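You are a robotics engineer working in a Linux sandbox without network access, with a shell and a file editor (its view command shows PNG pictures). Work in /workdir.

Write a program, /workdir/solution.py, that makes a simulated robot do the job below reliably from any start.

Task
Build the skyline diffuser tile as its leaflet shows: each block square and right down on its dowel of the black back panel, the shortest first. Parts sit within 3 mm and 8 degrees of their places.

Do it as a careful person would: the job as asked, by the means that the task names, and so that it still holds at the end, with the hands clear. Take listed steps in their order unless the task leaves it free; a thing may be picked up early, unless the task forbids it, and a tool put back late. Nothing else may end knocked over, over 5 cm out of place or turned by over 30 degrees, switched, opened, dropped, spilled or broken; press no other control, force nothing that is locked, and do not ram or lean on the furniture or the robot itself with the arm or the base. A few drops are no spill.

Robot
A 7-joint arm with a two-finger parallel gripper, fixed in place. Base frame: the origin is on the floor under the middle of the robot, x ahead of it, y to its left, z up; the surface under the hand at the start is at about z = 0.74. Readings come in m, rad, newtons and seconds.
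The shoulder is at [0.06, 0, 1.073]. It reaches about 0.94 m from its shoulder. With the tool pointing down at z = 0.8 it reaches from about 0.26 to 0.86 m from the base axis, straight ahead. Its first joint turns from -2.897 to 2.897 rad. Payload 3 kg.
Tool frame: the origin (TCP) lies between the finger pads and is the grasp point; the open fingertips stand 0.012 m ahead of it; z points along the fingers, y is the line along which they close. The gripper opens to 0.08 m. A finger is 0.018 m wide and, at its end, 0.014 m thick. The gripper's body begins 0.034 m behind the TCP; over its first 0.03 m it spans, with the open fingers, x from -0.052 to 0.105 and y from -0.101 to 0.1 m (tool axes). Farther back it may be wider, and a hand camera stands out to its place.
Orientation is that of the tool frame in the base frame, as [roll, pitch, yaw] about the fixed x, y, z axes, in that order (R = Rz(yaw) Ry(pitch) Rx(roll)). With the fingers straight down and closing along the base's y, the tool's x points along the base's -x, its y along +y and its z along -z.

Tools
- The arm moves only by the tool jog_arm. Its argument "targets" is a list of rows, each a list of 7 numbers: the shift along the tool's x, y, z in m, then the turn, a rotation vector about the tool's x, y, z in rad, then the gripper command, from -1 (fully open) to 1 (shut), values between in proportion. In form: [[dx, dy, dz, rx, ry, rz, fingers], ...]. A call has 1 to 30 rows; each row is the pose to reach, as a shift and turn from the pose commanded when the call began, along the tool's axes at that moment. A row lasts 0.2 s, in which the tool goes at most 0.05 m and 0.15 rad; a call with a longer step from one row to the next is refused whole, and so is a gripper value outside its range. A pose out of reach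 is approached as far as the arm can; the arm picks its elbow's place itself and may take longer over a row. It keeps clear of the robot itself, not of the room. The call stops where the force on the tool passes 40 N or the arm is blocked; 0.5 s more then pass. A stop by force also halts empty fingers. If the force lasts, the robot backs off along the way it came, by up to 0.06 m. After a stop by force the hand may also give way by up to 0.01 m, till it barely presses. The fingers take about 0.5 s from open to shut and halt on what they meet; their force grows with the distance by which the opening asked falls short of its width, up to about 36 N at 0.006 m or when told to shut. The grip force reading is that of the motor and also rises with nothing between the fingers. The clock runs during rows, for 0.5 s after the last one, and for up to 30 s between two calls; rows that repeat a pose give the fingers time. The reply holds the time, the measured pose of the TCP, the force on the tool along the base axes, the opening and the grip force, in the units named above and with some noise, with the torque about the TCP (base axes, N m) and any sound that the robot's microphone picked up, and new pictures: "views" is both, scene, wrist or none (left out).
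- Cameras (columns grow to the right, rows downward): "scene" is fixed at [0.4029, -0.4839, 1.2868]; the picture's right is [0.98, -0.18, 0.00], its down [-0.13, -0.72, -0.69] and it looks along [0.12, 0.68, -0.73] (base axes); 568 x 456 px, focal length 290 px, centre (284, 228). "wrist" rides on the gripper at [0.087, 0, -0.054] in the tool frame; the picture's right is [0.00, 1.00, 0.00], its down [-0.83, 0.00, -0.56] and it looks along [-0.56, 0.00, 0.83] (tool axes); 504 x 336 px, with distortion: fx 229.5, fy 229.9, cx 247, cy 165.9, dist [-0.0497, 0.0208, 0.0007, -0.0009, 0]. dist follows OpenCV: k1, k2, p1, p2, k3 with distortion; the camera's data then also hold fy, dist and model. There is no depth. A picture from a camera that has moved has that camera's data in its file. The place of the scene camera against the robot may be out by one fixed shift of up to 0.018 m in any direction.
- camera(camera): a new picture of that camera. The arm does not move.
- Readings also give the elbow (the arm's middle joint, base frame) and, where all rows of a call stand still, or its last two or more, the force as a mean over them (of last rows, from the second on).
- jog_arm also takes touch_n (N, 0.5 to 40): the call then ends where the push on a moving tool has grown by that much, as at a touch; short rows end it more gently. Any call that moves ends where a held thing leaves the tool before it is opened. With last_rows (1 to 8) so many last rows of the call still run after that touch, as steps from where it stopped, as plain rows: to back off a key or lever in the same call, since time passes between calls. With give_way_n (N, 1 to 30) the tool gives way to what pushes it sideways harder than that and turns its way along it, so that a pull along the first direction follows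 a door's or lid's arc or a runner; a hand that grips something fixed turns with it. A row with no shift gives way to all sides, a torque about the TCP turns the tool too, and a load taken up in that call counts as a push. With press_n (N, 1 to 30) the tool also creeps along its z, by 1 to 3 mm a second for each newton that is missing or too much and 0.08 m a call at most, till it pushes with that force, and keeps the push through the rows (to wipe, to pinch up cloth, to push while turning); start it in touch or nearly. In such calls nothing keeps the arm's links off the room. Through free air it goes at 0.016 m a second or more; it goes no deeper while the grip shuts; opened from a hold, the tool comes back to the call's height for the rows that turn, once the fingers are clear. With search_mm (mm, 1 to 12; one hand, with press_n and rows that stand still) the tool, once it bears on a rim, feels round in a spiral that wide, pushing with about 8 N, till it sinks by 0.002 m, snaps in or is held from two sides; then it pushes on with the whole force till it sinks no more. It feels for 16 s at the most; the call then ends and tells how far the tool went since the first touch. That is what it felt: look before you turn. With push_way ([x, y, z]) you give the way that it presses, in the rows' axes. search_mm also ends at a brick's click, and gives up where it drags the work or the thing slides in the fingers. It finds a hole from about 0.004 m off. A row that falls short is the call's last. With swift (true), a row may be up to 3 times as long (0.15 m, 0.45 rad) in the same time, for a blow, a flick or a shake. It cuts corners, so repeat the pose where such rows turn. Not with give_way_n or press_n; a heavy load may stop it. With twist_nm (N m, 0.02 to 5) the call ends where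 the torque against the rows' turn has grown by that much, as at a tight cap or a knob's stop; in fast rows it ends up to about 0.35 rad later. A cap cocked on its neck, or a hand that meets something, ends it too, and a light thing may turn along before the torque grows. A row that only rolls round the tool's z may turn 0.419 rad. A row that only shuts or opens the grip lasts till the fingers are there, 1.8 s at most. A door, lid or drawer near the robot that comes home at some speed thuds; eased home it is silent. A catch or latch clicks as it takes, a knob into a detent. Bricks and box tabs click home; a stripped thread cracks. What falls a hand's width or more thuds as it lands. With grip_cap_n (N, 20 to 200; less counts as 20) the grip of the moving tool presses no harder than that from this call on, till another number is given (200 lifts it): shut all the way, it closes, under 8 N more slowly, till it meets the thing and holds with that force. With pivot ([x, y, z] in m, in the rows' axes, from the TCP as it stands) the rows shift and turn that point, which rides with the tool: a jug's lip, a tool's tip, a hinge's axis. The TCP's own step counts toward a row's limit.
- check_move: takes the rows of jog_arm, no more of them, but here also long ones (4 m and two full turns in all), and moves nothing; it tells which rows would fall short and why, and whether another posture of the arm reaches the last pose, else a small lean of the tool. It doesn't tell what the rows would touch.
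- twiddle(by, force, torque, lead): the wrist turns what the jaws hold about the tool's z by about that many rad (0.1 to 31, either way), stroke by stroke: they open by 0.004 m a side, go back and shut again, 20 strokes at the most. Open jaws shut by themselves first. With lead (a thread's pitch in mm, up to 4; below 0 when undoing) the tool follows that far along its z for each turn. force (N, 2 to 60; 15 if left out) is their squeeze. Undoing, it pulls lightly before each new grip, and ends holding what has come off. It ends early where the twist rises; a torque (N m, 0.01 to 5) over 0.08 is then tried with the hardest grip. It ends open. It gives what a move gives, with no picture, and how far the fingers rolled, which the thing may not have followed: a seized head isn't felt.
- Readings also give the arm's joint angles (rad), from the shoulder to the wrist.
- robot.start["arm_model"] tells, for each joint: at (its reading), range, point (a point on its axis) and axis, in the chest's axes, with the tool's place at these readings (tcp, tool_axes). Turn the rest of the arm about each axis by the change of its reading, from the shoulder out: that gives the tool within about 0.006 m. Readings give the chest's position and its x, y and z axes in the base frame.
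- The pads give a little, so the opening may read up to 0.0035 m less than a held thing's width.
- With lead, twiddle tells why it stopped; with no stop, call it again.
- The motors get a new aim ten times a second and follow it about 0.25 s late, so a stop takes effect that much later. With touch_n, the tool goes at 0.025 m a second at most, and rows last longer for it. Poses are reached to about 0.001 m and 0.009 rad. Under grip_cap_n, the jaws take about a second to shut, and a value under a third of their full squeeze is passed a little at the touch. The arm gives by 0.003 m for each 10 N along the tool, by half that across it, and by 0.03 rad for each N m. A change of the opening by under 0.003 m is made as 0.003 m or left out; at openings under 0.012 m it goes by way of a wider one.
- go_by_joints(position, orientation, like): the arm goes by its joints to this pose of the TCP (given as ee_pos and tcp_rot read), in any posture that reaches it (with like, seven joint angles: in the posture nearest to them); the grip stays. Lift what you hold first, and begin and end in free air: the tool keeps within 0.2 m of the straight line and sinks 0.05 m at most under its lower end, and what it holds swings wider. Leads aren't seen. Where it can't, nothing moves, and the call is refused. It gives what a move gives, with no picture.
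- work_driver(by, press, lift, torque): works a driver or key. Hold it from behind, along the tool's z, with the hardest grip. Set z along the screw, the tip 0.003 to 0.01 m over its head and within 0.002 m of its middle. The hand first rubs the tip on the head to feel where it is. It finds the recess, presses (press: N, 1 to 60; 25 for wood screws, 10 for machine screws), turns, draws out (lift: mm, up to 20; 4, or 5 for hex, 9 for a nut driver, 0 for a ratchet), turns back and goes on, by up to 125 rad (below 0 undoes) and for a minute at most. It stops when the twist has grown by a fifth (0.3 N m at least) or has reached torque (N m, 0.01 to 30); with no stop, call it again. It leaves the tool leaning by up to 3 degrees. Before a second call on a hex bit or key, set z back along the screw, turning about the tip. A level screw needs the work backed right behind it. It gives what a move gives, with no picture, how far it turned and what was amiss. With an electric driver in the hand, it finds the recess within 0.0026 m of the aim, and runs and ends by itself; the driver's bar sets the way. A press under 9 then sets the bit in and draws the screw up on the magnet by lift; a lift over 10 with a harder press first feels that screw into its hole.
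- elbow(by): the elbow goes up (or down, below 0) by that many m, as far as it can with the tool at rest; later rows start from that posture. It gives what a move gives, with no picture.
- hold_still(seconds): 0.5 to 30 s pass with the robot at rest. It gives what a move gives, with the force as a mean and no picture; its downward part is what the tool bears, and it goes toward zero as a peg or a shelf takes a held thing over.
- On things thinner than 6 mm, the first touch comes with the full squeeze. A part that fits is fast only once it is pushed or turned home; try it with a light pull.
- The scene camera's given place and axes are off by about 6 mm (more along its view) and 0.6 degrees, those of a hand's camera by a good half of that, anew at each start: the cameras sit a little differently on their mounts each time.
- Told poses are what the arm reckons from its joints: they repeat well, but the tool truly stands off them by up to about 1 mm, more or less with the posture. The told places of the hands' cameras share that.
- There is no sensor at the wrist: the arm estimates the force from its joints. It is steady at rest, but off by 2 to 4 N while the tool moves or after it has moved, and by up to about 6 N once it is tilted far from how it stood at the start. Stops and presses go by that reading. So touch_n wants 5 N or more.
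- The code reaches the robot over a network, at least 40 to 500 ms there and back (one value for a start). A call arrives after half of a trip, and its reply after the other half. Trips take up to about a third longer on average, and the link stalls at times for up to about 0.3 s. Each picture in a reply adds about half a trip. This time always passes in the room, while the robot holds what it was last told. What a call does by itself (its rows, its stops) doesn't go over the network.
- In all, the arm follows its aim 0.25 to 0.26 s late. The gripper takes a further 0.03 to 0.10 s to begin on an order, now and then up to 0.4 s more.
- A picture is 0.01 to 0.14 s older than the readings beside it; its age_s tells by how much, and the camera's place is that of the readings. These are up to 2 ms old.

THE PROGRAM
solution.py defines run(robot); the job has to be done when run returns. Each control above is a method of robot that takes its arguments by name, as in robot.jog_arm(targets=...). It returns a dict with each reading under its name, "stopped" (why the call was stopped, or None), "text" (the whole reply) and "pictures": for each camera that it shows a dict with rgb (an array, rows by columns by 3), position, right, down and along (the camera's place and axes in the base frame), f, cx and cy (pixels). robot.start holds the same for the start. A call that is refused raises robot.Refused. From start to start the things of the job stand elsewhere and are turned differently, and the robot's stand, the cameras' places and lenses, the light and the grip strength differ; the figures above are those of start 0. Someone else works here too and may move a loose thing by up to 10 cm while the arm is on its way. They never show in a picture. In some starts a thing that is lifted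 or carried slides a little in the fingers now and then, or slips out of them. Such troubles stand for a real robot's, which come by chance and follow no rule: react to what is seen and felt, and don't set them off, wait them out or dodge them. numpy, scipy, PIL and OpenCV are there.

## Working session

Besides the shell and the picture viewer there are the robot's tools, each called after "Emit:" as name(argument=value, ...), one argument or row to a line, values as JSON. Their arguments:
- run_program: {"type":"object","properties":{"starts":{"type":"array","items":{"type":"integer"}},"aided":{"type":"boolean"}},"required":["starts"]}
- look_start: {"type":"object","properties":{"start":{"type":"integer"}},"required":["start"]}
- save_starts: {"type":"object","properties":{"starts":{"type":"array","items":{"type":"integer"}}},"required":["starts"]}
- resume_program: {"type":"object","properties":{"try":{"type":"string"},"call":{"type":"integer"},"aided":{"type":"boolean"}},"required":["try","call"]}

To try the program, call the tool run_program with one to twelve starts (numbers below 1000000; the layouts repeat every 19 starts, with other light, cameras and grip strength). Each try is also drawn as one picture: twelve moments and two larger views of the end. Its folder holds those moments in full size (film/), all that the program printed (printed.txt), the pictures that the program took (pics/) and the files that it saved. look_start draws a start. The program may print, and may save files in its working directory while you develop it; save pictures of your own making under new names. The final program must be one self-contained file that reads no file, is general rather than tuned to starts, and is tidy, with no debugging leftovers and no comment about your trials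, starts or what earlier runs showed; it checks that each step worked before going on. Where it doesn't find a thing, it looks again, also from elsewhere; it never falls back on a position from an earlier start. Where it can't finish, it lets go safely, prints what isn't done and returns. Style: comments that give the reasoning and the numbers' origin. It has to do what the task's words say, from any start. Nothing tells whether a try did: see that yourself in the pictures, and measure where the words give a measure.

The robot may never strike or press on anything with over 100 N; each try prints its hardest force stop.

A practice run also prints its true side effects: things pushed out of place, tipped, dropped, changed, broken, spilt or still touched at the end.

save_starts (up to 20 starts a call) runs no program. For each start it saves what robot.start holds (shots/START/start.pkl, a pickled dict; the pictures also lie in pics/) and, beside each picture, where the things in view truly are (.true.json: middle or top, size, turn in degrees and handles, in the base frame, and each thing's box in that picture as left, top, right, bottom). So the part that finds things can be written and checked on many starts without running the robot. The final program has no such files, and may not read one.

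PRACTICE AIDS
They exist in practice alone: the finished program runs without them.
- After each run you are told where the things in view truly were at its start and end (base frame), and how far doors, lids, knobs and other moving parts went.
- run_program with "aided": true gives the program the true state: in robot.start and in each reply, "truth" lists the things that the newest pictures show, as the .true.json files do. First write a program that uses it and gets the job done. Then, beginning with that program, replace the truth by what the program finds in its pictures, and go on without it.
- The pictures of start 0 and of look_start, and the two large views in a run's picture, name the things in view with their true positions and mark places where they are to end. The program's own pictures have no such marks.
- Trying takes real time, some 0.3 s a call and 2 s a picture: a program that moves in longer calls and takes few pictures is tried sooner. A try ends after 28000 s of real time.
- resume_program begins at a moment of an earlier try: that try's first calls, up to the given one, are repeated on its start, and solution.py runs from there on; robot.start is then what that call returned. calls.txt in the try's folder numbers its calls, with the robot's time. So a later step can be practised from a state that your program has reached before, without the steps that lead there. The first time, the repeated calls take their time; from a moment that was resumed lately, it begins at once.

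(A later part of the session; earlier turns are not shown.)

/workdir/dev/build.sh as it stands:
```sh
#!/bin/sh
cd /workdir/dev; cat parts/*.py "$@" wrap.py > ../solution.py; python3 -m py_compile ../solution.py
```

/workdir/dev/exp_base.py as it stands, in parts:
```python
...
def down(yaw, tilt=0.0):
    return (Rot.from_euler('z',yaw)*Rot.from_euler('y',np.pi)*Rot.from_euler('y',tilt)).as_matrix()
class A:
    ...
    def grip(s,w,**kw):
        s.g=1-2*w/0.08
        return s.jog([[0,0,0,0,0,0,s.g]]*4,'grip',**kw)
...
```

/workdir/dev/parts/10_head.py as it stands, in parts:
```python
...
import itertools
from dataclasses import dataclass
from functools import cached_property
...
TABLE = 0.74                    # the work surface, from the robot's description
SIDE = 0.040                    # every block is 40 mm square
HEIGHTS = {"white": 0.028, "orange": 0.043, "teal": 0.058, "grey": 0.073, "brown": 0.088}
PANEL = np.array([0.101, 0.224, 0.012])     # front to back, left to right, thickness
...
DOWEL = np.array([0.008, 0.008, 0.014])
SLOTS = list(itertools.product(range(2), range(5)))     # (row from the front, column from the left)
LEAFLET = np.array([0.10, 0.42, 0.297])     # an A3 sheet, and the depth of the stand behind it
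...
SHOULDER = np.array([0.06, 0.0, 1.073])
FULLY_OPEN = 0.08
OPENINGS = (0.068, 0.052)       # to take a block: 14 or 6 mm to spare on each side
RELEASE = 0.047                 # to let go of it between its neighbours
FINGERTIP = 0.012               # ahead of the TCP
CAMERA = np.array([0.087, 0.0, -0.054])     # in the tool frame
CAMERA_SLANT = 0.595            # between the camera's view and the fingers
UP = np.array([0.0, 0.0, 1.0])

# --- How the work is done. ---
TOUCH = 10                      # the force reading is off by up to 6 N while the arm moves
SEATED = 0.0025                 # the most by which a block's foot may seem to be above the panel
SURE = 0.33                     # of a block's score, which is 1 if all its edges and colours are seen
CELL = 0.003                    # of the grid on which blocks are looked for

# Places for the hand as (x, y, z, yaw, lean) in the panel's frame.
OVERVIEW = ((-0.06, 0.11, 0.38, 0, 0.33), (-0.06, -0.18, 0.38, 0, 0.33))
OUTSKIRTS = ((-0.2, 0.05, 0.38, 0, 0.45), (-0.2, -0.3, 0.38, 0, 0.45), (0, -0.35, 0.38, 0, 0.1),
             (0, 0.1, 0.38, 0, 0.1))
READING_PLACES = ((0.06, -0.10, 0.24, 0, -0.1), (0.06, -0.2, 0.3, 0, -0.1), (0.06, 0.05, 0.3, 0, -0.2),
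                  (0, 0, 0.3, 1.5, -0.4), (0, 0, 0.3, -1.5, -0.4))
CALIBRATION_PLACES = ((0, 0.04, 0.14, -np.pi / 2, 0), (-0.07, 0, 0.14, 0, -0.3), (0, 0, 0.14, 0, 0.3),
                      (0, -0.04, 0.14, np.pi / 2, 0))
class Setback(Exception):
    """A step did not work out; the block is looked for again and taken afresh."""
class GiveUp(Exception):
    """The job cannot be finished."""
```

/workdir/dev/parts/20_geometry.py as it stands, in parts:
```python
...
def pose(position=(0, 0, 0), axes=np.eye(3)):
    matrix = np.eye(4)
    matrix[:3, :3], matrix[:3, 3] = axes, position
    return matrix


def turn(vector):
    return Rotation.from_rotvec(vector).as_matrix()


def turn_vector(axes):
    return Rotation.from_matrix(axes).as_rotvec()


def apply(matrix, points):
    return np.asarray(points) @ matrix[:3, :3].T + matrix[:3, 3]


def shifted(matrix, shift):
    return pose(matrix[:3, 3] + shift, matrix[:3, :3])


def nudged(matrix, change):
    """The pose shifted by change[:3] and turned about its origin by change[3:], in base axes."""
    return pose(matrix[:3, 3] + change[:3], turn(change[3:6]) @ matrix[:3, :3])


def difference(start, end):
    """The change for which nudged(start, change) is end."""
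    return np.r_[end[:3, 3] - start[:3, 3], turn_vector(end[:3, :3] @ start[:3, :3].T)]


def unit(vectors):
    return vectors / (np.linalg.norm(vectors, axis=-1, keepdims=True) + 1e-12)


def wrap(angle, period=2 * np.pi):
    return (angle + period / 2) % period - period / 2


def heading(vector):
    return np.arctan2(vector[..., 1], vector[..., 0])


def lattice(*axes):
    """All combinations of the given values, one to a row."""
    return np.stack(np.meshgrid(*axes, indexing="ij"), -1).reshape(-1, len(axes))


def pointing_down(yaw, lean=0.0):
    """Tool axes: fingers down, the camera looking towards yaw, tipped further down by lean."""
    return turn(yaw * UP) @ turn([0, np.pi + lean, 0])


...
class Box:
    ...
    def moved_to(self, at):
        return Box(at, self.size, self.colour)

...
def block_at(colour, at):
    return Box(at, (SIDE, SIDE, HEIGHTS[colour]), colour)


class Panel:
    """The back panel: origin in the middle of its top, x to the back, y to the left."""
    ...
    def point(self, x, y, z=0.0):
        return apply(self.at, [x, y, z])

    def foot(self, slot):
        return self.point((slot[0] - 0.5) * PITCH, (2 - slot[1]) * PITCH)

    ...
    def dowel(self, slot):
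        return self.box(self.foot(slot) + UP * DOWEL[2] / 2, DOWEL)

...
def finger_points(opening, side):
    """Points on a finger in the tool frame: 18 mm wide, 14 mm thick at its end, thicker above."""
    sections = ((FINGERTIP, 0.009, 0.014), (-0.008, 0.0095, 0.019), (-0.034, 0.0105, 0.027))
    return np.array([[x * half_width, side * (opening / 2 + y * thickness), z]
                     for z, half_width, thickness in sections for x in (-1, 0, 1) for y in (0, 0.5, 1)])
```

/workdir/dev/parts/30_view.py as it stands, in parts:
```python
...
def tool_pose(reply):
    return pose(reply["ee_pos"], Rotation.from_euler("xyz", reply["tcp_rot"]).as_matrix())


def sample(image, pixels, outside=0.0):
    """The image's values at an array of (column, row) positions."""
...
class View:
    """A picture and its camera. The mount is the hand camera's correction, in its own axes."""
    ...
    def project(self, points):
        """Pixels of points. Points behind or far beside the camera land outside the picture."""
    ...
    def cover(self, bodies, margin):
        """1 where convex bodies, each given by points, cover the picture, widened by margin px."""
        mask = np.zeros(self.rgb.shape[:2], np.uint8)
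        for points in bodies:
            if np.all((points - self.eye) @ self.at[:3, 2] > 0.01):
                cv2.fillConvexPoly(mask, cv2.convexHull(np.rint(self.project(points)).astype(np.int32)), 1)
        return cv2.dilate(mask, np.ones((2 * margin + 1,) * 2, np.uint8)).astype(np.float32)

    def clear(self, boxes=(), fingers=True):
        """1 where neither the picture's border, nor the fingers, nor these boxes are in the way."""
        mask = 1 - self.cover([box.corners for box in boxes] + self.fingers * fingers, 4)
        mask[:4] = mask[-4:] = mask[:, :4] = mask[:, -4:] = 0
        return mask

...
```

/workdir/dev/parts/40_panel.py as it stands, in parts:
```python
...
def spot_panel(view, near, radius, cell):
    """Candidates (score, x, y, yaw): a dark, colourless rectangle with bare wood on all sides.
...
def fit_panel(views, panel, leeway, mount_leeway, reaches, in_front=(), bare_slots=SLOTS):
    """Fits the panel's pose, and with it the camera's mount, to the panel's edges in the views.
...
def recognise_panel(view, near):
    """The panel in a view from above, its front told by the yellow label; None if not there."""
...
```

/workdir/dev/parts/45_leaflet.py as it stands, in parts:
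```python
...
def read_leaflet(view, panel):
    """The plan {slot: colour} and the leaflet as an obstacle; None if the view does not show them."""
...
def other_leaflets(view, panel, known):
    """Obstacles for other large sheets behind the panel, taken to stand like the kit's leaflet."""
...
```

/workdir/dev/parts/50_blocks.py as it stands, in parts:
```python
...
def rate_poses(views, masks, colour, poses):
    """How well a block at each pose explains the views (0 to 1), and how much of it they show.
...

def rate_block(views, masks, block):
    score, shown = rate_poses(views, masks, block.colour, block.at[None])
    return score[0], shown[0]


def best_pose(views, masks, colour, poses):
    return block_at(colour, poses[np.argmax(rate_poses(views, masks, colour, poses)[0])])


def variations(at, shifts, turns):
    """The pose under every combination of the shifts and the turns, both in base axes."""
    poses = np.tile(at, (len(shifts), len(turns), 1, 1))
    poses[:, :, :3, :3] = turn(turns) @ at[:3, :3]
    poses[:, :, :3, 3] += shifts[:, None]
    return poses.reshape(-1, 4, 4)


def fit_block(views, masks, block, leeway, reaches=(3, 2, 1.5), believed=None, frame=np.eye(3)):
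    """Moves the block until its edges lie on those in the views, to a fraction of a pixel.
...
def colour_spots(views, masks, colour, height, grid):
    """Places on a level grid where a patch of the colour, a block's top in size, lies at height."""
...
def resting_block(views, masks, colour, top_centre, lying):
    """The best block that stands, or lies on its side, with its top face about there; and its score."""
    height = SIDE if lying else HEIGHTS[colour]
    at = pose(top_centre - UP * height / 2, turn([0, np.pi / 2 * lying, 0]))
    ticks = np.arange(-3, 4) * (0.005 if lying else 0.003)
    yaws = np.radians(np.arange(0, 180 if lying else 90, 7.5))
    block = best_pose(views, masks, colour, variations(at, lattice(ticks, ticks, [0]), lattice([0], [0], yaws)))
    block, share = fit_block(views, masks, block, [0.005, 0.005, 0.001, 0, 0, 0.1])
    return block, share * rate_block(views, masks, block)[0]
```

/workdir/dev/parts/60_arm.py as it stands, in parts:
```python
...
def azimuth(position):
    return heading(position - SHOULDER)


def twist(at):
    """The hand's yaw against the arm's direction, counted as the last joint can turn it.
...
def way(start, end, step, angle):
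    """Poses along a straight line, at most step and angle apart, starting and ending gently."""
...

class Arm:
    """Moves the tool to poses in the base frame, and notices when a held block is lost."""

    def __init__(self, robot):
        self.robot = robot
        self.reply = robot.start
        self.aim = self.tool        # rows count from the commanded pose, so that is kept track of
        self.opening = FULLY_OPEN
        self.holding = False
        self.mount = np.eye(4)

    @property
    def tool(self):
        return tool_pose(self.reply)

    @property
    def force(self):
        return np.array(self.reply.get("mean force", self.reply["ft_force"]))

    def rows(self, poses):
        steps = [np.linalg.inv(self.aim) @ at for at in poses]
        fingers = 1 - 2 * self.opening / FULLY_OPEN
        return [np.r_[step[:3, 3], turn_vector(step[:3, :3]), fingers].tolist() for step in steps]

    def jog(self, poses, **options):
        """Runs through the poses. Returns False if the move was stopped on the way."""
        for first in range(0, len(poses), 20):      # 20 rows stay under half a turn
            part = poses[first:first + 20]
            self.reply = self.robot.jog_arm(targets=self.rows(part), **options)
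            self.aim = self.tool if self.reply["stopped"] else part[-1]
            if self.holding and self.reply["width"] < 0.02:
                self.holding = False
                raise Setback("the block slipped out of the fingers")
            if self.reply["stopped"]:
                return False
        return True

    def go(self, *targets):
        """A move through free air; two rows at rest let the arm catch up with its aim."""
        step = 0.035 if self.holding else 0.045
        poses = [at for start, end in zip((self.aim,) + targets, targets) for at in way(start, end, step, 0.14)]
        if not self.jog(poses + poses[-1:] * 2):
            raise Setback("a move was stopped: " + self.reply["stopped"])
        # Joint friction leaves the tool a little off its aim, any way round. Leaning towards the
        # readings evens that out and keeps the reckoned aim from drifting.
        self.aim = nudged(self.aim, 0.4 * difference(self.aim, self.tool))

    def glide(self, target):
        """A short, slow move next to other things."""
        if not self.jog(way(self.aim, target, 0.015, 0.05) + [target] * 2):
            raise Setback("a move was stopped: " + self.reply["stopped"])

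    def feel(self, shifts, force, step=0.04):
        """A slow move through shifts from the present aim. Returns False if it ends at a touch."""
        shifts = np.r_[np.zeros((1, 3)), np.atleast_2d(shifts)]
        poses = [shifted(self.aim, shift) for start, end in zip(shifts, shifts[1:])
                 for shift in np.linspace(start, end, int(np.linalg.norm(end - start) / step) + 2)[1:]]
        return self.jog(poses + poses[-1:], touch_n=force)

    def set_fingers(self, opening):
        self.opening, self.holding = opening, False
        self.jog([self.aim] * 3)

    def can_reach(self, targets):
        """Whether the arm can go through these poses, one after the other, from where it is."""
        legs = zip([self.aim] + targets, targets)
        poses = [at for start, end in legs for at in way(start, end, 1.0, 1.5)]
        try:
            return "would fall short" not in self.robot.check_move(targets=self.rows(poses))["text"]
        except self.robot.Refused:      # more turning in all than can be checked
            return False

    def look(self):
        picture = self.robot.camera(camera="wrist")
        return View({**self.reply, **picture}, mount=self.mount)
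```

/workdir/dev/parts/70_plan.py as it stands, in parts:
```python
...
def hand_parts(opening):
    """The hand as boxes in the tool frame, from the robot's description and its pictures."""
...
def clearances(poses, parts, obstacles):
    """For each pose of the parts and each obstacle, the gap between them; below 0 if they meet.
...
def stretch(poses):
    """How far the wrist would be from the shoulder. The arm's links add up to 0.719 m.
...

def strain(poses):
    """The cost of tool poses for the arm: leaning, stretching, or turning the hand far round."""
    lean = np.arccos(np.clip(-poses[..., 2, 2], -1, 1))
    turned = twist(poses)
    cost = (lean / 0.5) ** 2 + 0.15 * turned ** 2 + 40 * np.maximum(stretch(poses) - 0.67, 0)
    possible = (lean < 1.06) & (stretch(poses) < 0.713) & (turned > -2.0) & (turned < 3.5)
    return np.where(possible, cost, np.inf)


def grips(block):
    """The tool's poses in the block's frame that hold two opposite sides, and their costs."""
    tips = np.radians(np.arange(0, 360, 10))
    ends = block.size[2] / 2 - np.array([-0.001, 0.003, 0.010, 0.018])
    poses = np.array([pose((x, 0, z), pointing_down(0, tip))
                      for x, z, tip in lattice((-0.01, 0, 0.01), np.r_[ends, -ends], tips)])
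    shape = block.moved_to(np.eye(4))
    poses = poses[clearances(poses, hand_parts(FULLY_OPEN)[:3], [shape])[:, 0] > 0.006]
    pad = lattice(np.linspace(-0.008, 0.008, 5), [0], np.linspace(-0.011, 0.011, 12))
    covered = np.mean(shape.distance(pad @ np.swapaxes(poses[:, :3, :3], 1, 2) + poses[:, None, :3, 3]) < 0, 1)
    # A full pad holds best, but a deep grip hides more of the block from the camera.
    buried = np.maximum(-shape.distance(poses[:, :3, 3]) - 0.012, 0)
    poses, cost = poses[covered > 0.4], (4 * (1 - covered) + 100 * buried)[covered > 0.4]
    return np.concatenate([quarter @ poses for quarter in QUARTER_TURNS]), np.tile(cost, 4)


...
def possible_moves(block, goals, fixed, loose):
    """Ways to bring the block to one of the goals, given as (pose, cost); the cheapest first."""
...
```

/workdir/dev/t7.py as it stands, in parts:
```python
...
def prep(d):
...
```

View /tmp/a.png

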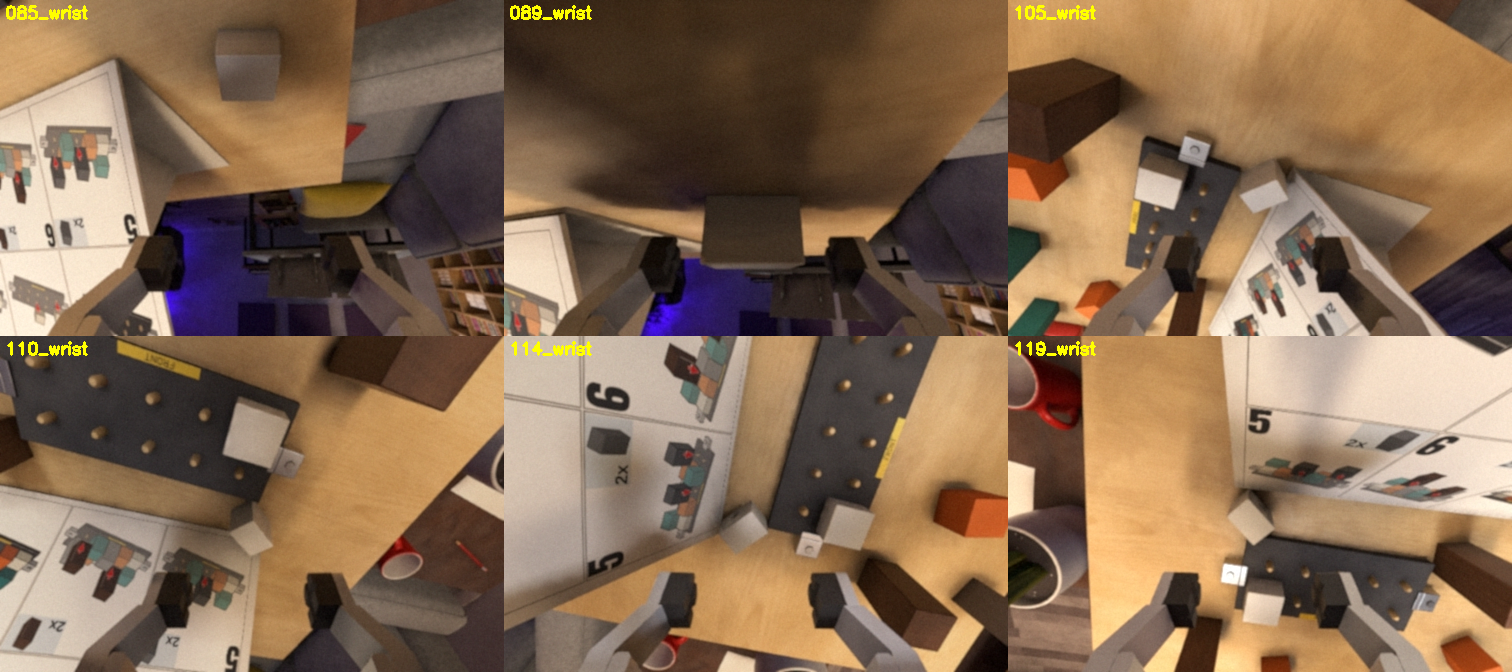

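```bash
cd /workdir/dev; python3 - <<'E'
p='/workdir/dev/parts/60_arm.py'; s=open(p).read()
a=s.index('class Arm:')
s=s[:a]+'''class Arm:
    """Moves the tool to poses in the base frame, and notices when a held block is lost."""

    def __init__(self, robot):
        self.robot = robot
        self.reply = robot.start
        self.aim = self.tool        # rows count from the commanded pose, so that is kept track of
        self.opening = FULLY_OPEN
        self.holding = False
        self.mount = np.eye(4)

    @property
    def tool(self):
        return tool_pose(self.reply)

    def rows(self, poses):
        rows, before = [], np.zeros(3)
        for at in poses:
            step = np.linalg.inv(self.aim) @ at
            spin = turn_vector(step[:3, :3])
            # Past half a turn the vector has to grow on, or the hand would go back the other way.
            before = min(spin, spin - 2 * np.pi * unit(spin), key=lambda vector: np.linalg.norm(vector - before))
            rows.append(np.r_[step[:3, 3], before, 1 - 2 * self.opening / FULLY_OPEN].tolist())
        return rows

    def jog(self, poses, **options):
        """Runs through the poses. Returns False if the hand met something on the way."""
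        for first in range(0, len(poses), 20):
            part = poses[first:first + 20]
            self.reply = self.robot.jog_arm(targets=self.rows(part), **options)
            short = "out of reach" in self.reply["text"]
            self.aim = self.tool if self.reply["stopped"] or short else part[-1]
            if self.holding and self.reply["width"] < SIDE / 2:
                self.holding = False
                raise Setback("the block slipped out of the fingers")
            if short:
                raise Setback("a pose was out of reach")
            if self.reply["stopped"]:
                return False
        return True

    def move(self, poses):
        """A move that should meet nothing; two rows at rest let the arm catch up with its aim."""
        if not self.jog(poses + poses[-1:] * 2):
            raise Setback("a move was stopped: " + self.reply["stopped"])

    def go(self, *targets):
        """A brisk move through free air, from one target to the next."""
        step = 0.035 if self.holding else 0.045
        self.move([at for start, end in zip((self.aim,) + targets, targets) for at in way(start, end, step, 0.14)])
        # Joint friction leaves the tool a little off its aim, any way round. Leaning towards the
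        # readings evens that out and keeps the reckoned aim from drifting.
        self.aim = nudged(self.aim, 0.4 * difference(self.aim, self.tool))

    def glide(self, target):
        """A slow move next to other things. It takes out the error that the readings show."""
        self.move(way(self.aim, nudged(self.aim, difference(self.tool, target)), 0.015, 0.05))

    def rise(self, by):
        self.move(way(self.aim, shifted(self.aim, UP * by), 0.02, 0.05))

    def feel(self, shifts, force=TOUCH, step=0.0025):
        """A slow move through shifts from the present aim. Returns False if it ends at a touch."""
        shifts = np.r_[np.zeros((1, 3)), np.atleast_2d(shifts)]
        poses = [shifted(self.aim, shift) for start, end in zip(shifts, shifts[1:])
                 for shift in np.linspace(start, end, int(np.linalg.norm(end - start) / step) + 2)[1:]]
        return self.jog(poses + poses[-1:], touch_n=force)

    def set_fingers(self, opening):
        self.opening, self.holding = opening, False
        self.jog([self.aim] * 3)

    def lift_elbow(self):
        """The elbow drifts aside as the arm works, which leaves the other joints less room."""
        self.reply = self.robot.elbow(by=0.3)

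    def unwind(self):
        """Brings the third joint back to its middle. The hand may swing wide: only for use high up."""
        if abs(self.reply["joint angles"][2]) > 1:
            upright = [azimuth(self.tool[:3, 3]), 0, 0, 2, 0, 1.3, -twist(self.tool)]
            with suppress(self.robot.Refused):
                self.reply = self.robot.go_by_joints(position=list(self.reply["ee_pos"]),
                                                     orientation=list(self.reply["tcp_rot"]), like=upright)
                self.aim = self.tool

    def can_reach(self, *targets):
        """Whether the arm can go through these poses, one after the other, from where it is."""
        poses = [at for start, end in zip((self.aim,) + targets, targets) for at in way(start, end, 1.0, 1.5)]
        with suppress(self.robot.Refused):      # more turning in all than can be checked
            return "would fall short" not in self.robot.check_move(targets=self.rows(poses))["text"]
        return False

    def look(self):
        picture = self.robot.camera(camera="wrist")
        return View({**self.reply, **picture}, mount=self.mount)


'''
open(p,'w').write(s)

p='/workdir/dev/parts/10_head.py'; s=open(p).read()
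s=s.replace('from dataclasses import','from contextlib import suppress\nfrom dataclasses import')
a=s.index('# --- How the work is done'); b=s.index('# Places for the hand')
s=s[:a]+'''# --- How the work is done. ---
TOUCH = 10                      # the force reading is off by up to 6 N while the arm moves
SEATED = 0.0018                 # how far above the panel a block may measure; the task allows 3 mm
SQUARE = 0.045                  # how far it may be turned; by then a corner fills the 1 mm gap
SURE = 0.3                      # the least certainty for a block; a perfect match would give 1
CELL = 0.003                    # of the grid on which blocks are looked for
APPROACH = 0.09                 # above a grip: there the fingers clear the tallest block

'''+s[b:]
s=s.replace('''CALIBRATION_PLACES =''','''TILE_PLACES = ((-0.06, 0.05, 0.21, 0, 0.3), (-0.09, -0.05, 0.21, 0, 0.15))
CALIBRATION_PLACES =''')
open(p,'w').write(s)

p='/workdir/dev/parts/70_plan.py'; s=open(p).read()
a=s.index('def strain'); b=s.index('def grips')
s=s[:a]+'''def strain(poses):
    """The cost of tool poses for the arm: leaning, stretching, folding, or turning the hand far round.

    The elbow folds no further than to a stretch of 0.21 m, and that has to hold on the way up too.
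    """
    lean = np.arccos(np.clip(-poses[..., 2, 2], -1, 1))
    turned, far = twist(poses), stretch(poses)
    near = np.min([stretch(pose(UP * rise) @ poses) for rise in (0, 0.06, 0.12)], axis=0)
    cost = (lean / 0.5) ** 2 + 0.15 * turned ** 2 + 40 * np.maximum(far - 0.67, 0) + 40 * np.maximum(0.26 - near, 0)
    possible = (lean < 1.06) & (far < 0.713) & (near > 0.22) & (turned > -1.9) & (turned < 3.35)
    return np.where(possible, cost, np.inf)


'''+s[b:]
open(p,'w').write(s)

p='/workdir/dev/parts/50_blocks.py'; s=open(p).read()
a=s.index('def rate_block'); b=s.index('def best_pose')
s=s[:a]+'''def certainty(views, masks, block, share):
    """That a fitted block is really there. Its edges count most: the hand's shadow dulls its colour."""
    return share ** 2 * np.sqrt(rate_poses(views, masks, block.colour, block.at[None])[0][0])


'''+s[b:]
s=s.replace('''about there; and its score."""''','''about there; and its certainty."""''')
s=s.replace('''    return block, share * rate_block(views, masks, block)[0]
''','''    return block, certainty(views, masks, block, share)


def tumbled_block(views, masks, colour, spot):
    """The best block in any pose near the spot, and its certainty. For one that leans on something.

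    Random poses are rated, and the best are varied less and less, as in breeding.
    """
    random = np.random.default_rng(0)
    poses = np.tile(np.eye(4), (3000, 1, 1))
    poses[:, :3, :3] = Rotation.from_quat(random.normal(size=(3000, 4))).as_matrix()
    poses[:, :3, 3] = spot + random.normal(0, 0.012, (3000, 3))
    for spread in 0.008 * 0.85 ** np.arange(12):
        poses = poses[np.argsort(-rate_poses(views, masks, colour, poses)[0])[:100]]
        young = np.repeat(poses, 20, axis=0)
        young[:, :3, :3] = turn(random.normal(0, spread / 0.03, (2000, 3))) @ young[:, :3, :3]
        young[:, :3, 3] += random.normal(0, spread, (2000, 3))
        poses = np.r_[poses, young]
    rated = []
    for at in poses[:100:10]:
        block, share = fit_block(views, masks, block_at(colour, at), [0.005] * 3 + [0.2] * 3, (6, 4, 3, 2, 1.5))
        rated.append((block, certainty(views, masks, block, share)))
    return max(rated, key=lambda entry: entry[1])


def hole_shows(views, masks, block, end):
    """How unlike its rim the middle of the block's lower (-1) or upper (1) end is; None if unseen."""
    circle = turn(np.outer(np.arange(8) * np.pi / 4, UP))[:, 0]
    middle, rim = (apply(block.at, radius * circle + UP * end * block.size[2] / 2) for radius in (0.0025, 0.012))
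    contrasts, weights = [], []
    for view, mask in zip(views, masks):
        square = unit(view.eye - middle.mean(0)) @ block.axes[:, 2] * end
        if square > 0.25 and sample(mask, view.project(middle)).min() > 0.99:
            inner, outer = (sample(view.tone, view.project(points)) for points in (middle, rim))
            contrasts.append(np.linalg.norm(inner - np.median(outer, axis=0), axis=1).mean())
            weights.append(square)
    return np.average(contrasts, weights=weights) if weights else None
''')
open(p,'w').write(s)
E
cat > parts/80_job.py <<'E'
# ------------------------------------------------------------------------------ the bench

def viewpoint(target, yaw, lean, distance):
    """The tool's pose that shows the target a little above the picture's middle, clear of the fingers."""
    axes = pointing_down(yaw, lean)
    sight = np.array([-np.sin(CAMERA_SLANT + 0.08), 0, np.cos(CAMERA_SLANT + 0.08)])
    return pose(target - axes @ (CAMERA + distance * sight), axes)


class Bench:
    """What is known of the things on the table, and the looking that keeps it up to date."""

    def __init__(self, arm):
        self.arm = arm
        self.panel = None
        self.plan = {}              # slot: colour
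        self.leaflets = []
        self.loose = []
        self.placed = {}            # slot: block
        self.held = None            # the block in the hand, with its pose in the tool frame
        self.bare = []              # (view, 1 where nothing unknown stands)

    @property
    def table(self):
        return self.panel.top - PANEL[2]

    @property
    def blocks(self):
        return self.loose + list(self.placed.values())

    def fixed(self, but=None):
        """The obstacles that cannot be cleared away. Leaflets get 8 mm more: they are found roughly."""
        return ([self.panel.box(self.panel.point(0, 0, -PANEL[2] - 0.5), (4, 4, 1)), self.panel.board]
                + self.panel.clamps + [Box(leaflet.at, leaflet.size + 0.016) for leaflet in self.leaflets]
                + [self.placed.get(slot) or self.panel.dowel(slot) for slot in SLOTS if slot != but])

    def missing(self, colour):
        return list(self.plan.values()).count(colour) - sum(block.colour == colour for block in self.blocks)

    def stands(self, block):
        """Whether the block is upright on the table, hole down."""
        return block.tilt < 0.1 and abs(block.top - block.size[2] - self.table) < 0.005

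    def misfit(self, slot, block):
        """How far a block is from its place in the slot: aside, too high, turned."""
        shift = block.centre - self.panel.seated(slot, block.colour).centre
        return np.hypot(*shift[:2]), shift[2], abs(wrap(heading(block.axes[:, 0]) - self.panel.yaw, np.pi / 2))

    def faulty(self, slot):
        _, high, turned = self.misfit(slot, self.placed[slot])
        return high > SEATED or turned > SQUARE

    # --- Moving and looking

    def travel(self, target):
        """Up, across and down: over the leaflets, and above any block, even one that was moved unseen."""
        arm = self.arm
        parts = hand_parts(arm.opening) + [self.held] * (self.held is not None)
        obstacles = [Box(pose(UP * self.table), (4, 4, 2 * max(HEIGHTS.values())))] + self.leaflets + self.blocks
        for height in np.arange(min(arm.aim[2, 3], target[2, 3]), self.table + 0.5, 0.01):
            up, over = (shifted(at, UP * max(height - at[2, 3], 0)) for at in (arm.aim, target))
            if clearances(np.array([up] + way(up, over, 0.04, 0.2)), parts, obstacles).min() > 0.015:
                break
        arm.go(up, over, target)

    def view_from(self, targets):
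        """A list with one view, from the first of the poses that the arm gets to; else an empty one."""
        for target in targets:
            if self.arm.can_reach(target):
                with suppress(Setback):
                    self.travel(target)
                    return [self.arm.look()]
        return []

    def views_from(self, places):
        return [view for x, y, z, yaw, lean in places for view in
                self.view_from([pose(self.panel.point(x, y, z), pointing_down(self.panel.yaw + yaw, lean))])]

    def views_around(self, spot):
        """Up to four close views of a spot from all round, as the reach and the leaflets allow."""
        views = []
        for side in (3, 1.5, 0, -1.5):
            targets = np.array([viewpoint(spot, azimuth(spot) + side + aside, lean, distance)
                                for distance in (0.23, 0.3) for lean in (-0.15, 0.15, -0.4, 0.4)
                                for aside in (0, 0.35, -0.35)])
            usable = clearances(targets, hand_parts(FULLY_OPEN), self.leaflets + self.blocks).min(1) > 0.02
            usable &= (strain(targets) < np.inf) & (targets[:, 2, 3] > self.table + 0.12)
            views += self.view_from(targets[usable][:8])
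        return views

    def masks(self, views, block):
        """Per view, 1 where neither the fingers nor other things stand in front of this block."""
        things = [box for box in self.blocks + self.leaflets + self.panel.clamps + [self.panel.board]
                  if box is not block]
        masks = []
        for view in views:
            # Lines of sight from the block's corners; what it only rests on or against is left out.
            lines = block.corners + np.arange(0.008, 0.2, 0.004)[:, None, None] * unit(view.eye - block.corners)
            masks.append(view.clear([box for box in things if box.distance(lines).min() < 0.002]))
        return masks

    # --- The panel and the leaflet

    def find_panel(self):
        """Looks down on likely places, then sweeps the reach, until the panel is recognised."""
        arm = self.arm
        spots = [spot for camera in ("scene", "wrist")
                 for spot in spot_panel(View(arm.robot.start, camera), (0.4, 0), 0.7, 0.005)[:2]]
        places = [np.array([x, y, 0]) for _, x, y, _ in sorted(spots, reverse=True)]
        sweep = [turn(angle * UP) @ (0.55, 0, 0) for angle in (0, 0.7, -0.7, 1.4, -1.4)]
        height = TABLE + 0.3        # above the leaflets, which stand 0.27 m high
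        arm.rise(max(height - arm.aim[2, 3], 0))
        while places or sweep:
            sweeping = not places
            near = (places or sweep).pop(0)
            yaw = azimuth(near)
            target = pose(near + UP * height - 0.03 * turn(yaw * UP)[:, 0], pointing_down(yaw, 0.35))
            if arm.can_reach(target):
                arm.go(target)
                arm.lift_elbow()
                view = arm.look()
                self.panel = recognise_panel(view, near)
                if self.panel:
                    return view
                if sweeping:
                    places += [np.array([x, y, 0]) for _, x, y, _ in spot_panel(view, near, 0.35, 0.005)[:1]]
        raise GiveUp("the back panel was not found")

    def survey(self):
        """Finds the panel, calibrates the camera on it, reads the leaflet and finds the blocks."""
        wide = [self.find_panel()] + self.views_from(OVERVIEW + READING_PLACES[:1])
        # The leeway is that of the first, rough fit, and the mount's error as the robot states it.
        self.panel, share = fit_panel(wide + self.views_from(CALIBRATION_PLACES), self.panel,
                                      [0.01, 0.01, 0.003, 0, 0, 0.03], [0.005] * 3 + [0.01] * 3, (8, 5, 3, 2, 1.5))
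        print("panel", self.panel.at[:3, 3].round(4), round(self.panel.yaw, 4), round(share, 2))  #D
        if share < 0.6:
            raise GiveUp("the pictures of the back panel do not agree")
        self.arm.mount = wide[0].mount
        # Pictures from above tell the height to 2 mm only, so the stated one is kept if they allow it.
        if abs(self.table - TABLE) < 0.004:
            self.panel = Panel(shifted(self.panel.at, UP * (TABLE - self.table)))
        further = (view for place in READING_PLACES[1:] for view in self.views_from([place]))
        for view in itertools.chain(reversed(wide), further):
            reading = read_leaflet(view, self.panel)
            if reading:
                break
        else:
            raise GiveUp("the leaflet could not be read")
        self.plan, self.leaflets = reading[0], [reading[1]]
        self.loose = self.standing_blocks(wide)
        self.leaflets += other_leaflets(wide[-1], self.panel, self.loose + self.leaflets)
        print("plan", " ".join(self.plan.values()), "leaflets", len(self.leaflets), "blocks", len(self.loose))  #D
        self.find_missing(wide)

    def note_bare_table(self, views):
        known = [box.corners for box in self.blocks + self.panel.clamps + [self.panel.board]]
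        self.bare += [(view, np.maximum(view.wood, view.cover(known, 3)) * view.clear()) for view in views]

    def is_bare(self, points):
        """Whether some view saw the table, or known things only, at each point."""
        return np.max([sample(mask, view.project(points)) for view, mask in self.bare], axis=0) > 0.5

    # --- The blocks

    def grid(self, centre=None, reach=0.48):
        """Points on the table round the centre; by default, all that the overviews show."""
        centre = self.panel.point(-0.05, -0.08) if centre is None else centre
        ticks = np.arange(-reach, reach, CELL)
        return (lattice(ticks, ticks, [self.table]) + centre * (1, 1, 0)).reshape(len(ticks), len(ticks), 3)

    def standing_blocks(self, views):
        """The missing blocks, as far as these views show them standing on the table."""
        masks = [view.clear(self.blocks) for view in views]
        rated = [resting_block(views, masks, colour, spot, lying=False) for colour in filter(self.missing, HEIGHTS)
                 for spot in colour_spots(views, masks, colour, HEIGHTS[colour], self.grid())
                 if min(box.distance(spot) for box in self.leaflets + self.panel.clamps) > 0.01]
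        found = []
        for block, sure in sorted(rated, key=lambda entry: -entry[1]):
            free = all(other.distance(block.centre) > 0.015 for other in found + self.blocks)
            if sure > SURE and free and sum(b.colour == block.colour for b in found) < self.missing(block.colour):
                found.append(block)
                print("  standing", block.colour, block.centre.round(3), round(sure, 2))  #D
            elif sure > 0.2 and free:  #D
                print("  rejected", block.colour, block.centre.round(3), round(sure, 2))  #D
        return found

    def unexplained_spots(self, views):
        """Patches of the missing blocks' colours, on the table, that no known thing accounts for."""
        ring = lattice((-0.06, 0, 0.06), (-0.06, 0, 0.06), [-SIDE])
        for colour in filter(self.missing, HEIGHTS):
            masks = [view.clear(self.blocks + self.panel.clamps) for view in views]
            spots = [spot for spot in colour_spots(views, masks, colour, SIDE, self.grid())
                     if self.is_bare(spot + ring).sum() > 2
                     and min(box.distance(spot) for box in self.leaflets) > 0]
            for spot in spots[:4]:
                yield colour, spot - UP * SIDE / 2

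    def is_gone(self, views, block):
        """Whether the views should show a block where it was last seen, but do not."""
        masks = self.masks(views, block)
        shown = rate_poses(views, masks, block.colour, block.at[None])[1][0]
        share = fit_block(views, masks, block, [0.002, 0.002, 0.001, 0, 0, 0.03])[1]
        if shown > 0.7 and share < 0.65: print("  gone?", block.colour, block.centre.round(3), round(share, 2), round(shown, 2))  #D
        return shown > 0.7 and share < 0.45

    def forget_moved(self, views):
        self.loose = [block for block in self.loose if not self.is_gone(views, block)]

    def measure_placed(self, views, slot):
        """Finds how a block sits on its dowel. Returns False if it is not there."""
        block = self.placed[slot]
        masks = self.masks(views, block)
        seated = self.panel.seated(slot, block.colour)
        leeway = [0.0005, 0.0005, 0.004, 0, 0, 0.05]        # the dowel leaves it 0.6 mm of play
        fitted, share = fit_block(views, masks, seated, leeway, (5, 3, 2, 1.5))
        if share < 0.7:
            poses = variations(seated.at, lattice([0], [0], np.arange(0, 0.012, 0.002)),
                               lattice([0], [0], np.radians(np.arange(-45, 45, 3))))
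            other = fit_block(views, masks, best_pose(views, masks, block.colour, poses), leeway)
            if other[1] > share + 0.15:
                fitted, share = other
        shown = rate_poses(views, masks, block.colour, fitted.at[None])[1][0]
        print("  seated", slot, (difference(seated.at, fitted.at) * 1000).round(1)[[0, 1, 2, 5]], "shown %.2f share %.2f" % (shown, share))  #D
        if shown < 0.15:        # hidden among taller ones
            return True
        block.at = fitted.at
        return share > 0.4

    def inspect_tile(self):
        """Measures the blocks on the panel again; those that have left their dowels are forgotten."""
        views = self.views_from(TILE_PLACES) if self.placed else []
        if views:
            self.placed = {slot: block for slot, block in self.placed.items() if self.measure_placed(views, slot)}

    def search(self):
        """Brings everything up to date after a setback."""
        self.inspect_tile()
        views = self.views_from(OVERVIEW)
        if views:
            self.arm.unwind()
            self.forget_moved(views)
            self.find_missing(views)

    def find_missing(self, views):
        """Follows up the leads that the views give; if blocks are still missing, looks further out."""
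        self.note_bare_table(views)
        tried = []
        for places in ((), OUTSKIRTS):
            if any(self.missing(colour) for colour in HEIGHTS):
                more = self.views_from(places)
                self.note_bare_table(more)
                views = views + more
                leads = [(block.colour, block.centre) for block in self.standing_blocks(views)]
                for colour, spot in itertools.chain(leads, self.unexplained_spots(views)):
                    if self.missing(colour) and all(c != colour or np.linalg.norm(s - spot) > 0.04 for c, s in tried):
                        tried.append((colour, spot))
                        self.examine(colour, spot)

    def examine(self, colour, spot):
        """Looks closely at a spot, and notes the block that is there, however it lies."""
        views = self.views_around(spot)
        print("  examine", colour, spot.round(3), len(views))  #D
        if len(views) < 2:
            return
        self.forget_moved(views)
        block, sure = self.locate(views, colour, spot)
        if sure < SURE or any(other.distance(block.centre) < 0.01 for other in self.blocks):
            return
        # The end with the hole is the lower one. A plain face varies by less than 0.1.
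        masks = self.masks(views, block)
        lower, upper = (hole_shows(views, masks, block, end) for end in (-1, 1))
        print("    holes", lower, upper)  #D
        if (upper or 0.15) > (lower or 0.15):
            block.at = block.at @ pose(axes=turn([np.pi, 0, 0]))
        print("    found", colour, block.centre.round(4), block.axes[:, 2].round(2), round(sure, 2))  #D
        for slot in SLOTS:
            aside, high, _ = self.misfit(slot, block)
            if self.plan[slot] == colour and block.tilt < 0.1 and aside < 0.003 and high < 0.009:
                self.placed[slot] = block       # it has fallen onto its dowel
                return
        self.loose.append(block)

    def locate(self, views, colour, spot):
        """The pose of a block near the spot, but for which end is which; and the certainty."""
        masks = [view.clear(self.blocks) for view in views]
        grid = self.grid(spot, 0.1)
        tops = [top for height in (0.025, SIDE, 0.06, 0.08) for top in colour_spots(views, masks, colour, height, grid)[:1]]
        if not tops:
            return None, 0
        masks = self.masks(views, block_at(colour, pose(np.median(tops, axis=0) - UP * SIDE / 2)))
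        # It may stand or lie on the table; or stand on the panel, down on a dowel or on top of one.
        rests = ((SIDE, True), (HEIGHTS[colour], False), (HEIGHTS[colour] + PANEL[2], False),
                 (HEIGHTS[colour] + PANEL[2] + DOWEL[2], False))
        rated = [resting_block(views, masks, colour, top, lying) for height, lying in rests
                 for top in colour_spots(views, masks, colour, height, grid)[:2]]
        print("    rated", [round(float(s), 2) for _, s in rated])  #D
        block, sure = max(rated, key=lambda entry: entry[1], default=(None, 0))
        if sure < 0.6:
            leaning, leaning_sure = tumbled_block(views, masks, colour, np.median(tops, axis=0) - UP * 0.015)
            print("    tumbled", round(leaning_sure, 2))  #D
            if leaning_sure > sure + 0.05:
                return leaning, leaning_sure
        return block, sure


# ------------------------------------------------------------------------------ the job

class Builder:
    """Takes the blocks and sets them on their dowels."""

    def __init__(self, robot):
        self.arm = Arm(robot)
        self.bench = Bench(self.arm)
        self.tried = []             # the tool's poses at both ends of the move in hand
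        self.failed = []            # the same, of moves that went wrong

    # --- Choosing

    def choose(self, blocks, goals, slot=None):
        """The cheapest move that the arm can make, of one of the blocks to one of the goals."""
        bench = self.bench
        moves = [move for block in blocks for move in possible_moves(block, goals, bench.fixed(slot), bench.loose)]
        for move in moves:
            for tool, other in itertools.product((move.block.at @ move.grip, move.goal @ move.grip), self.failed):
                move.cost += 2 * np.all(abs(difference(tool, other)) < [0.02] * 3 + [0.25] * 3)
        for move in sorted(moves, key=lambda move: move.cost)[:60]:
            take, put = move.block.at @ move.grip, move.goal @ move.grip
            above_take, above_put = shifted(take, UP * APPROACH), shifted(put, UP * APPROACH)
            if self.arm.can_reach(above_take, take, above_take, above_put, put):
                print("move", move.block.colour, "cost %.1f lean %.0f %.0f twist %.0f %.0f" % (move.cost, np.degrees(np.arccos(min(1, -take[2, 2]))), np.degrees(np.arccos(min(1, -put[2, 2]))), np.degrees(twist(take)), np.degrees(twist(put))), move.grip[:3, 3].round(3), move.opening, [b.colour for b in move.in_way])  #D
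                return move
        return None

    def free_places(self, block, avoid=()):
        """A few roomy places on the bare table, with costs: near the block, far from the points to avoid."""
        bench = self.bench
        places = apply(bench.panel.at, lattice(np.arange(-0.3, 0.3, 0.03), np.arange(-0.5, 0.5, 0.03), [-PANEL[2]]))
        patch = lattice(*[np.linspace(-0.06, 0.06, 5)] * 2, [0])
        places = places[bench.is_bare(places[:, None] + patch).all(1)]
        room = np.min([box.distance(places) for box in bench.fixed()[1:] + bench.loose if box is not block]
                      + [np.linalg.norm((places - point)[:, :2], axis=1) - 0.04 for point in avoid], axis=0)
        reach = np.linalg.norm((places - SHOULDER)[:, :2], axis=1)
        # The hand spans 0.1 m each way; the arm is nimblest from 0.4 to 0.65 m out.
        cost = (30 * np.maximum(0.13 - room, 0) + 20 * np.maximum(abs(reach - 0.525) - 0.125, 0)
                + 3 * np.linalg.norm(places - block.centre, axis=1))
        chosen = []
        for k in np.argsort(cost):
            if room[k] > 0.06 and all(np.linalg.norm(places[k] - other) > 0.08 for other, _ in chosen):
                chosen.append((places[k], cost[k]))
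        return chosen[:4]

    def table_goals(self, block, lying=False, avoid=()):
        """Poses, with costs, in which the block could stand or lie on a free part of the table."""
        rests = ([pose(UP * SIDE / 2, turn([0, np.pi / 2, 0])) @ quarter for quarter in QUARTER_TURNS] if lying
                 else [pose(UP * block.size[2] / 2)])
        return [(pose(place, turn(yaw * UP)) @ rest, cost) for place, cost in self.free_places(block, avoid)
                for yaw in np.arange(8) * np.pi / 4 for rest in rests]

    # --- Taking

    def sight(self, block):
        """Measures the block that the hand is going for; someone may have moved it meanwhile."""
        bench = self.bench
        views = [self.arm.look()]
        fitted, share = fit_block(views, bench.masks(views, block), block, [0.003, 0.003, 0, 0, 0, 0.05], (6, 4, 2, 1.5))
        print("  sight", (difference(block.at, fitted.at) * 1000).round(1)[[0, 1, 2, 5]], "share %.2f" % share)  #D
        if share < 0.45:
            bench.loose = [other for other in bench.loose if other is not block]
            raise Setback(f"the {block.colour} block is not where it was")
        block.at = fitted.at
        if any(bench.is_gone(views, other) for other in bench.loose
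               if other is not block and other.distance(block.centre) < 0.2):
            raise Setback("a block near the hand has been moved")

    def take(self, move):
        """Goes down round the block in two steps, with a look before each, and grips it."""
        arm, bench, block = self.arm, self.bench, move.block
        take = block.at @ move.grip
        self.tried = [take, move.goal @ move.grip]
        out = unit(UP - take[:3, 1] * take[2, 1])       # upwards, but along the pads
        over = block.top - take[2, 3] + FINGERTIP + 0.015
        arm.set_fingers(move.opening)
        bench.travel(shifted(take, out * over + UP * (APPROACH - over)))
        for height in (over, 0):
            self.sight(block)
            target = shifted(block.at @ move.grip, out * height)
            arm.glide(pose(arm.tool[:3, 3], target[:3, :3]))
            if not arm.feel(target[:3, 3] - arm.tool[:3, 3], step=0.04):
                raise Setback("the hand touched something on its way down")
        self.sight(block)
        arm.set_fingers(0)
        print("  width %.4f" % arm.reply["width"], arm.reply["grasp_force"])  #D
        bench.loose = [other for other in bench.loose if other is not block]
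        # The pads give, so the opening reads up to 3.5 mm less than the block's width.
        if not SIDE - 0.005 < arm.reply["width"] < SIDE + 0.002:
            raise Setback(f"the fingers did not close on the {block.colour} block")
        arm.holding = True
        # The pads centre the block and square it up; along them it stays where it was seen.
        planned, seen = np.linalg.inv(move.grip), np.linalg.inv(arm.tool) @ block.at
        bench.held = block.moved_to(nudged(planned, difference(planned, seen) * (1, 0, 1, 0, 1, 0)))

    def measure_held(self):
        """Finds how the block sits in the hand now: it can slide and turn between the pads."""
        arm, bench = self.arm, self.bench
        views = [arm.look()]
        masks = [views[0].clear()]
        axes = arm.tool[:3, :3]
        believed = bench.held.moved_to(arm.tool @ bench.held.at)
        leeway = np.array([0.003, 0.0004, 0.003, 0.003, 0.04, 0.003])
        fitted, share = fit_block(views, masks, believed, leeway, (6, 4, 2, 1.5), frame=axes)
        print("  held", (difference(believed.at, fitted.at) @ np.kron(np.eye(2), axes) * 1000).round(1), "share %.2f" % share)  #D
        if share < 0.85:
            ticks = np.arange(-0.018, 0.0181, 0.0015)
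            poses = variations(believed.at, lattice(ticks, [0], ticks) @ axes.T,
                               np.outer(np.arange(-0.48, 0.481, 0.06), axes[:, 1]))
            slid = fit_block(views, masks, best_pose(views, masks, believed.colour, poses), leeway, (4, 2, 1.5), frame=axes)
            print("  slid?", (difference(believed.at, slid[0].at) @ np.kron(np.eye(2), axes) * 1000).round(1), "share %.2f" % slid[1])  #D
            if slid[1] > share + 0.1:
                fitted, share = slid
        change = difference(believed.at, fitted.at)
        if np.linalg.norm(change[:3]) < 0.003 and np.linalg.norm(change[3:]) < 0.035:
            # It has not slid. Then the grip tells its height and its tilt better than the picture.
            fitted, _ = fit_block(views, masks, believed, leeway * (1, 1, 1, 0, 0, 0), (4, 2, 1.5), frame=axes)
            fitted.at[2, 3] = believed.centre[2]
        if share > 0.45:
            bench.held = fitted.moved_to(np.linalg.inv(arm.tool) @ fitted.at)

    # --- Setting down

    def tool_for(self, at):
        return at @ np.linalg.inv(self.bench.held.at)

    def foot_height(self):
        """Of the held block's lower face, over the panel."""
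        held = self.bench.held
        return apply(self.arm.tool @ held.at, -UP * held.size[2] / 2)[2] - self.bench.panel.top

    def stages(self, slot, margin):
        """(height, sideways offset) at which to pass each neighbour's top, and then the dowel's.

        The gaps are only 1 mm. So the block keeps away from the neighbour whose top comes next;
        along those that it has passed already it can slide.
        """
        bench = self.bench
        towards = {}
        for other, block in bench.placed.items():
            step = np.array([other[0] - slot[0], slot[1] - other[1], 0])
            if abs(step).max() == 1:
                towards[block.size[2]] = towards.get(block.size[2], 0) + step
        return [(height, -margin * bench.panel.at[:3, :3] @ np.sign(towards[height]))
                for height in sorted(towards, reverse=True)] + [(DOWEL[2], np.zeros(3))]

    def lower(self, slot, goal, aside, margin):
        """Lowers the block past its neighbours and onto its dowel, until it meets something."""
        arm = self.arm
        stages = self.stages(slot, margin)
        height, offset = stages[0]
        for above in (0.02, 0.013, 0.006):
            # Joint friction differs with the direction, so the aim is corrected on the way down.
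            at = offset + aside + UP * (height + above)
            arm.glide(self.tool_for(shifted(goal, at)))
        for height, offset in stages:
            path = np.array([offset + aside + UP * (height + above) for above in (0.004, -0.005)])
            # The arm is springy: a block can be held up by 3 mm before the force tells.
            if not arm.feel(path - at) or self.foot_height() > path[-1, 2] + 0.003:
                return
            at = path[-1]
        arm.feel(-at - UP * 0.012)

    def press_home(self):
        """Presses harder and harder while the block still sinks or is not down: dowels may be tight."""
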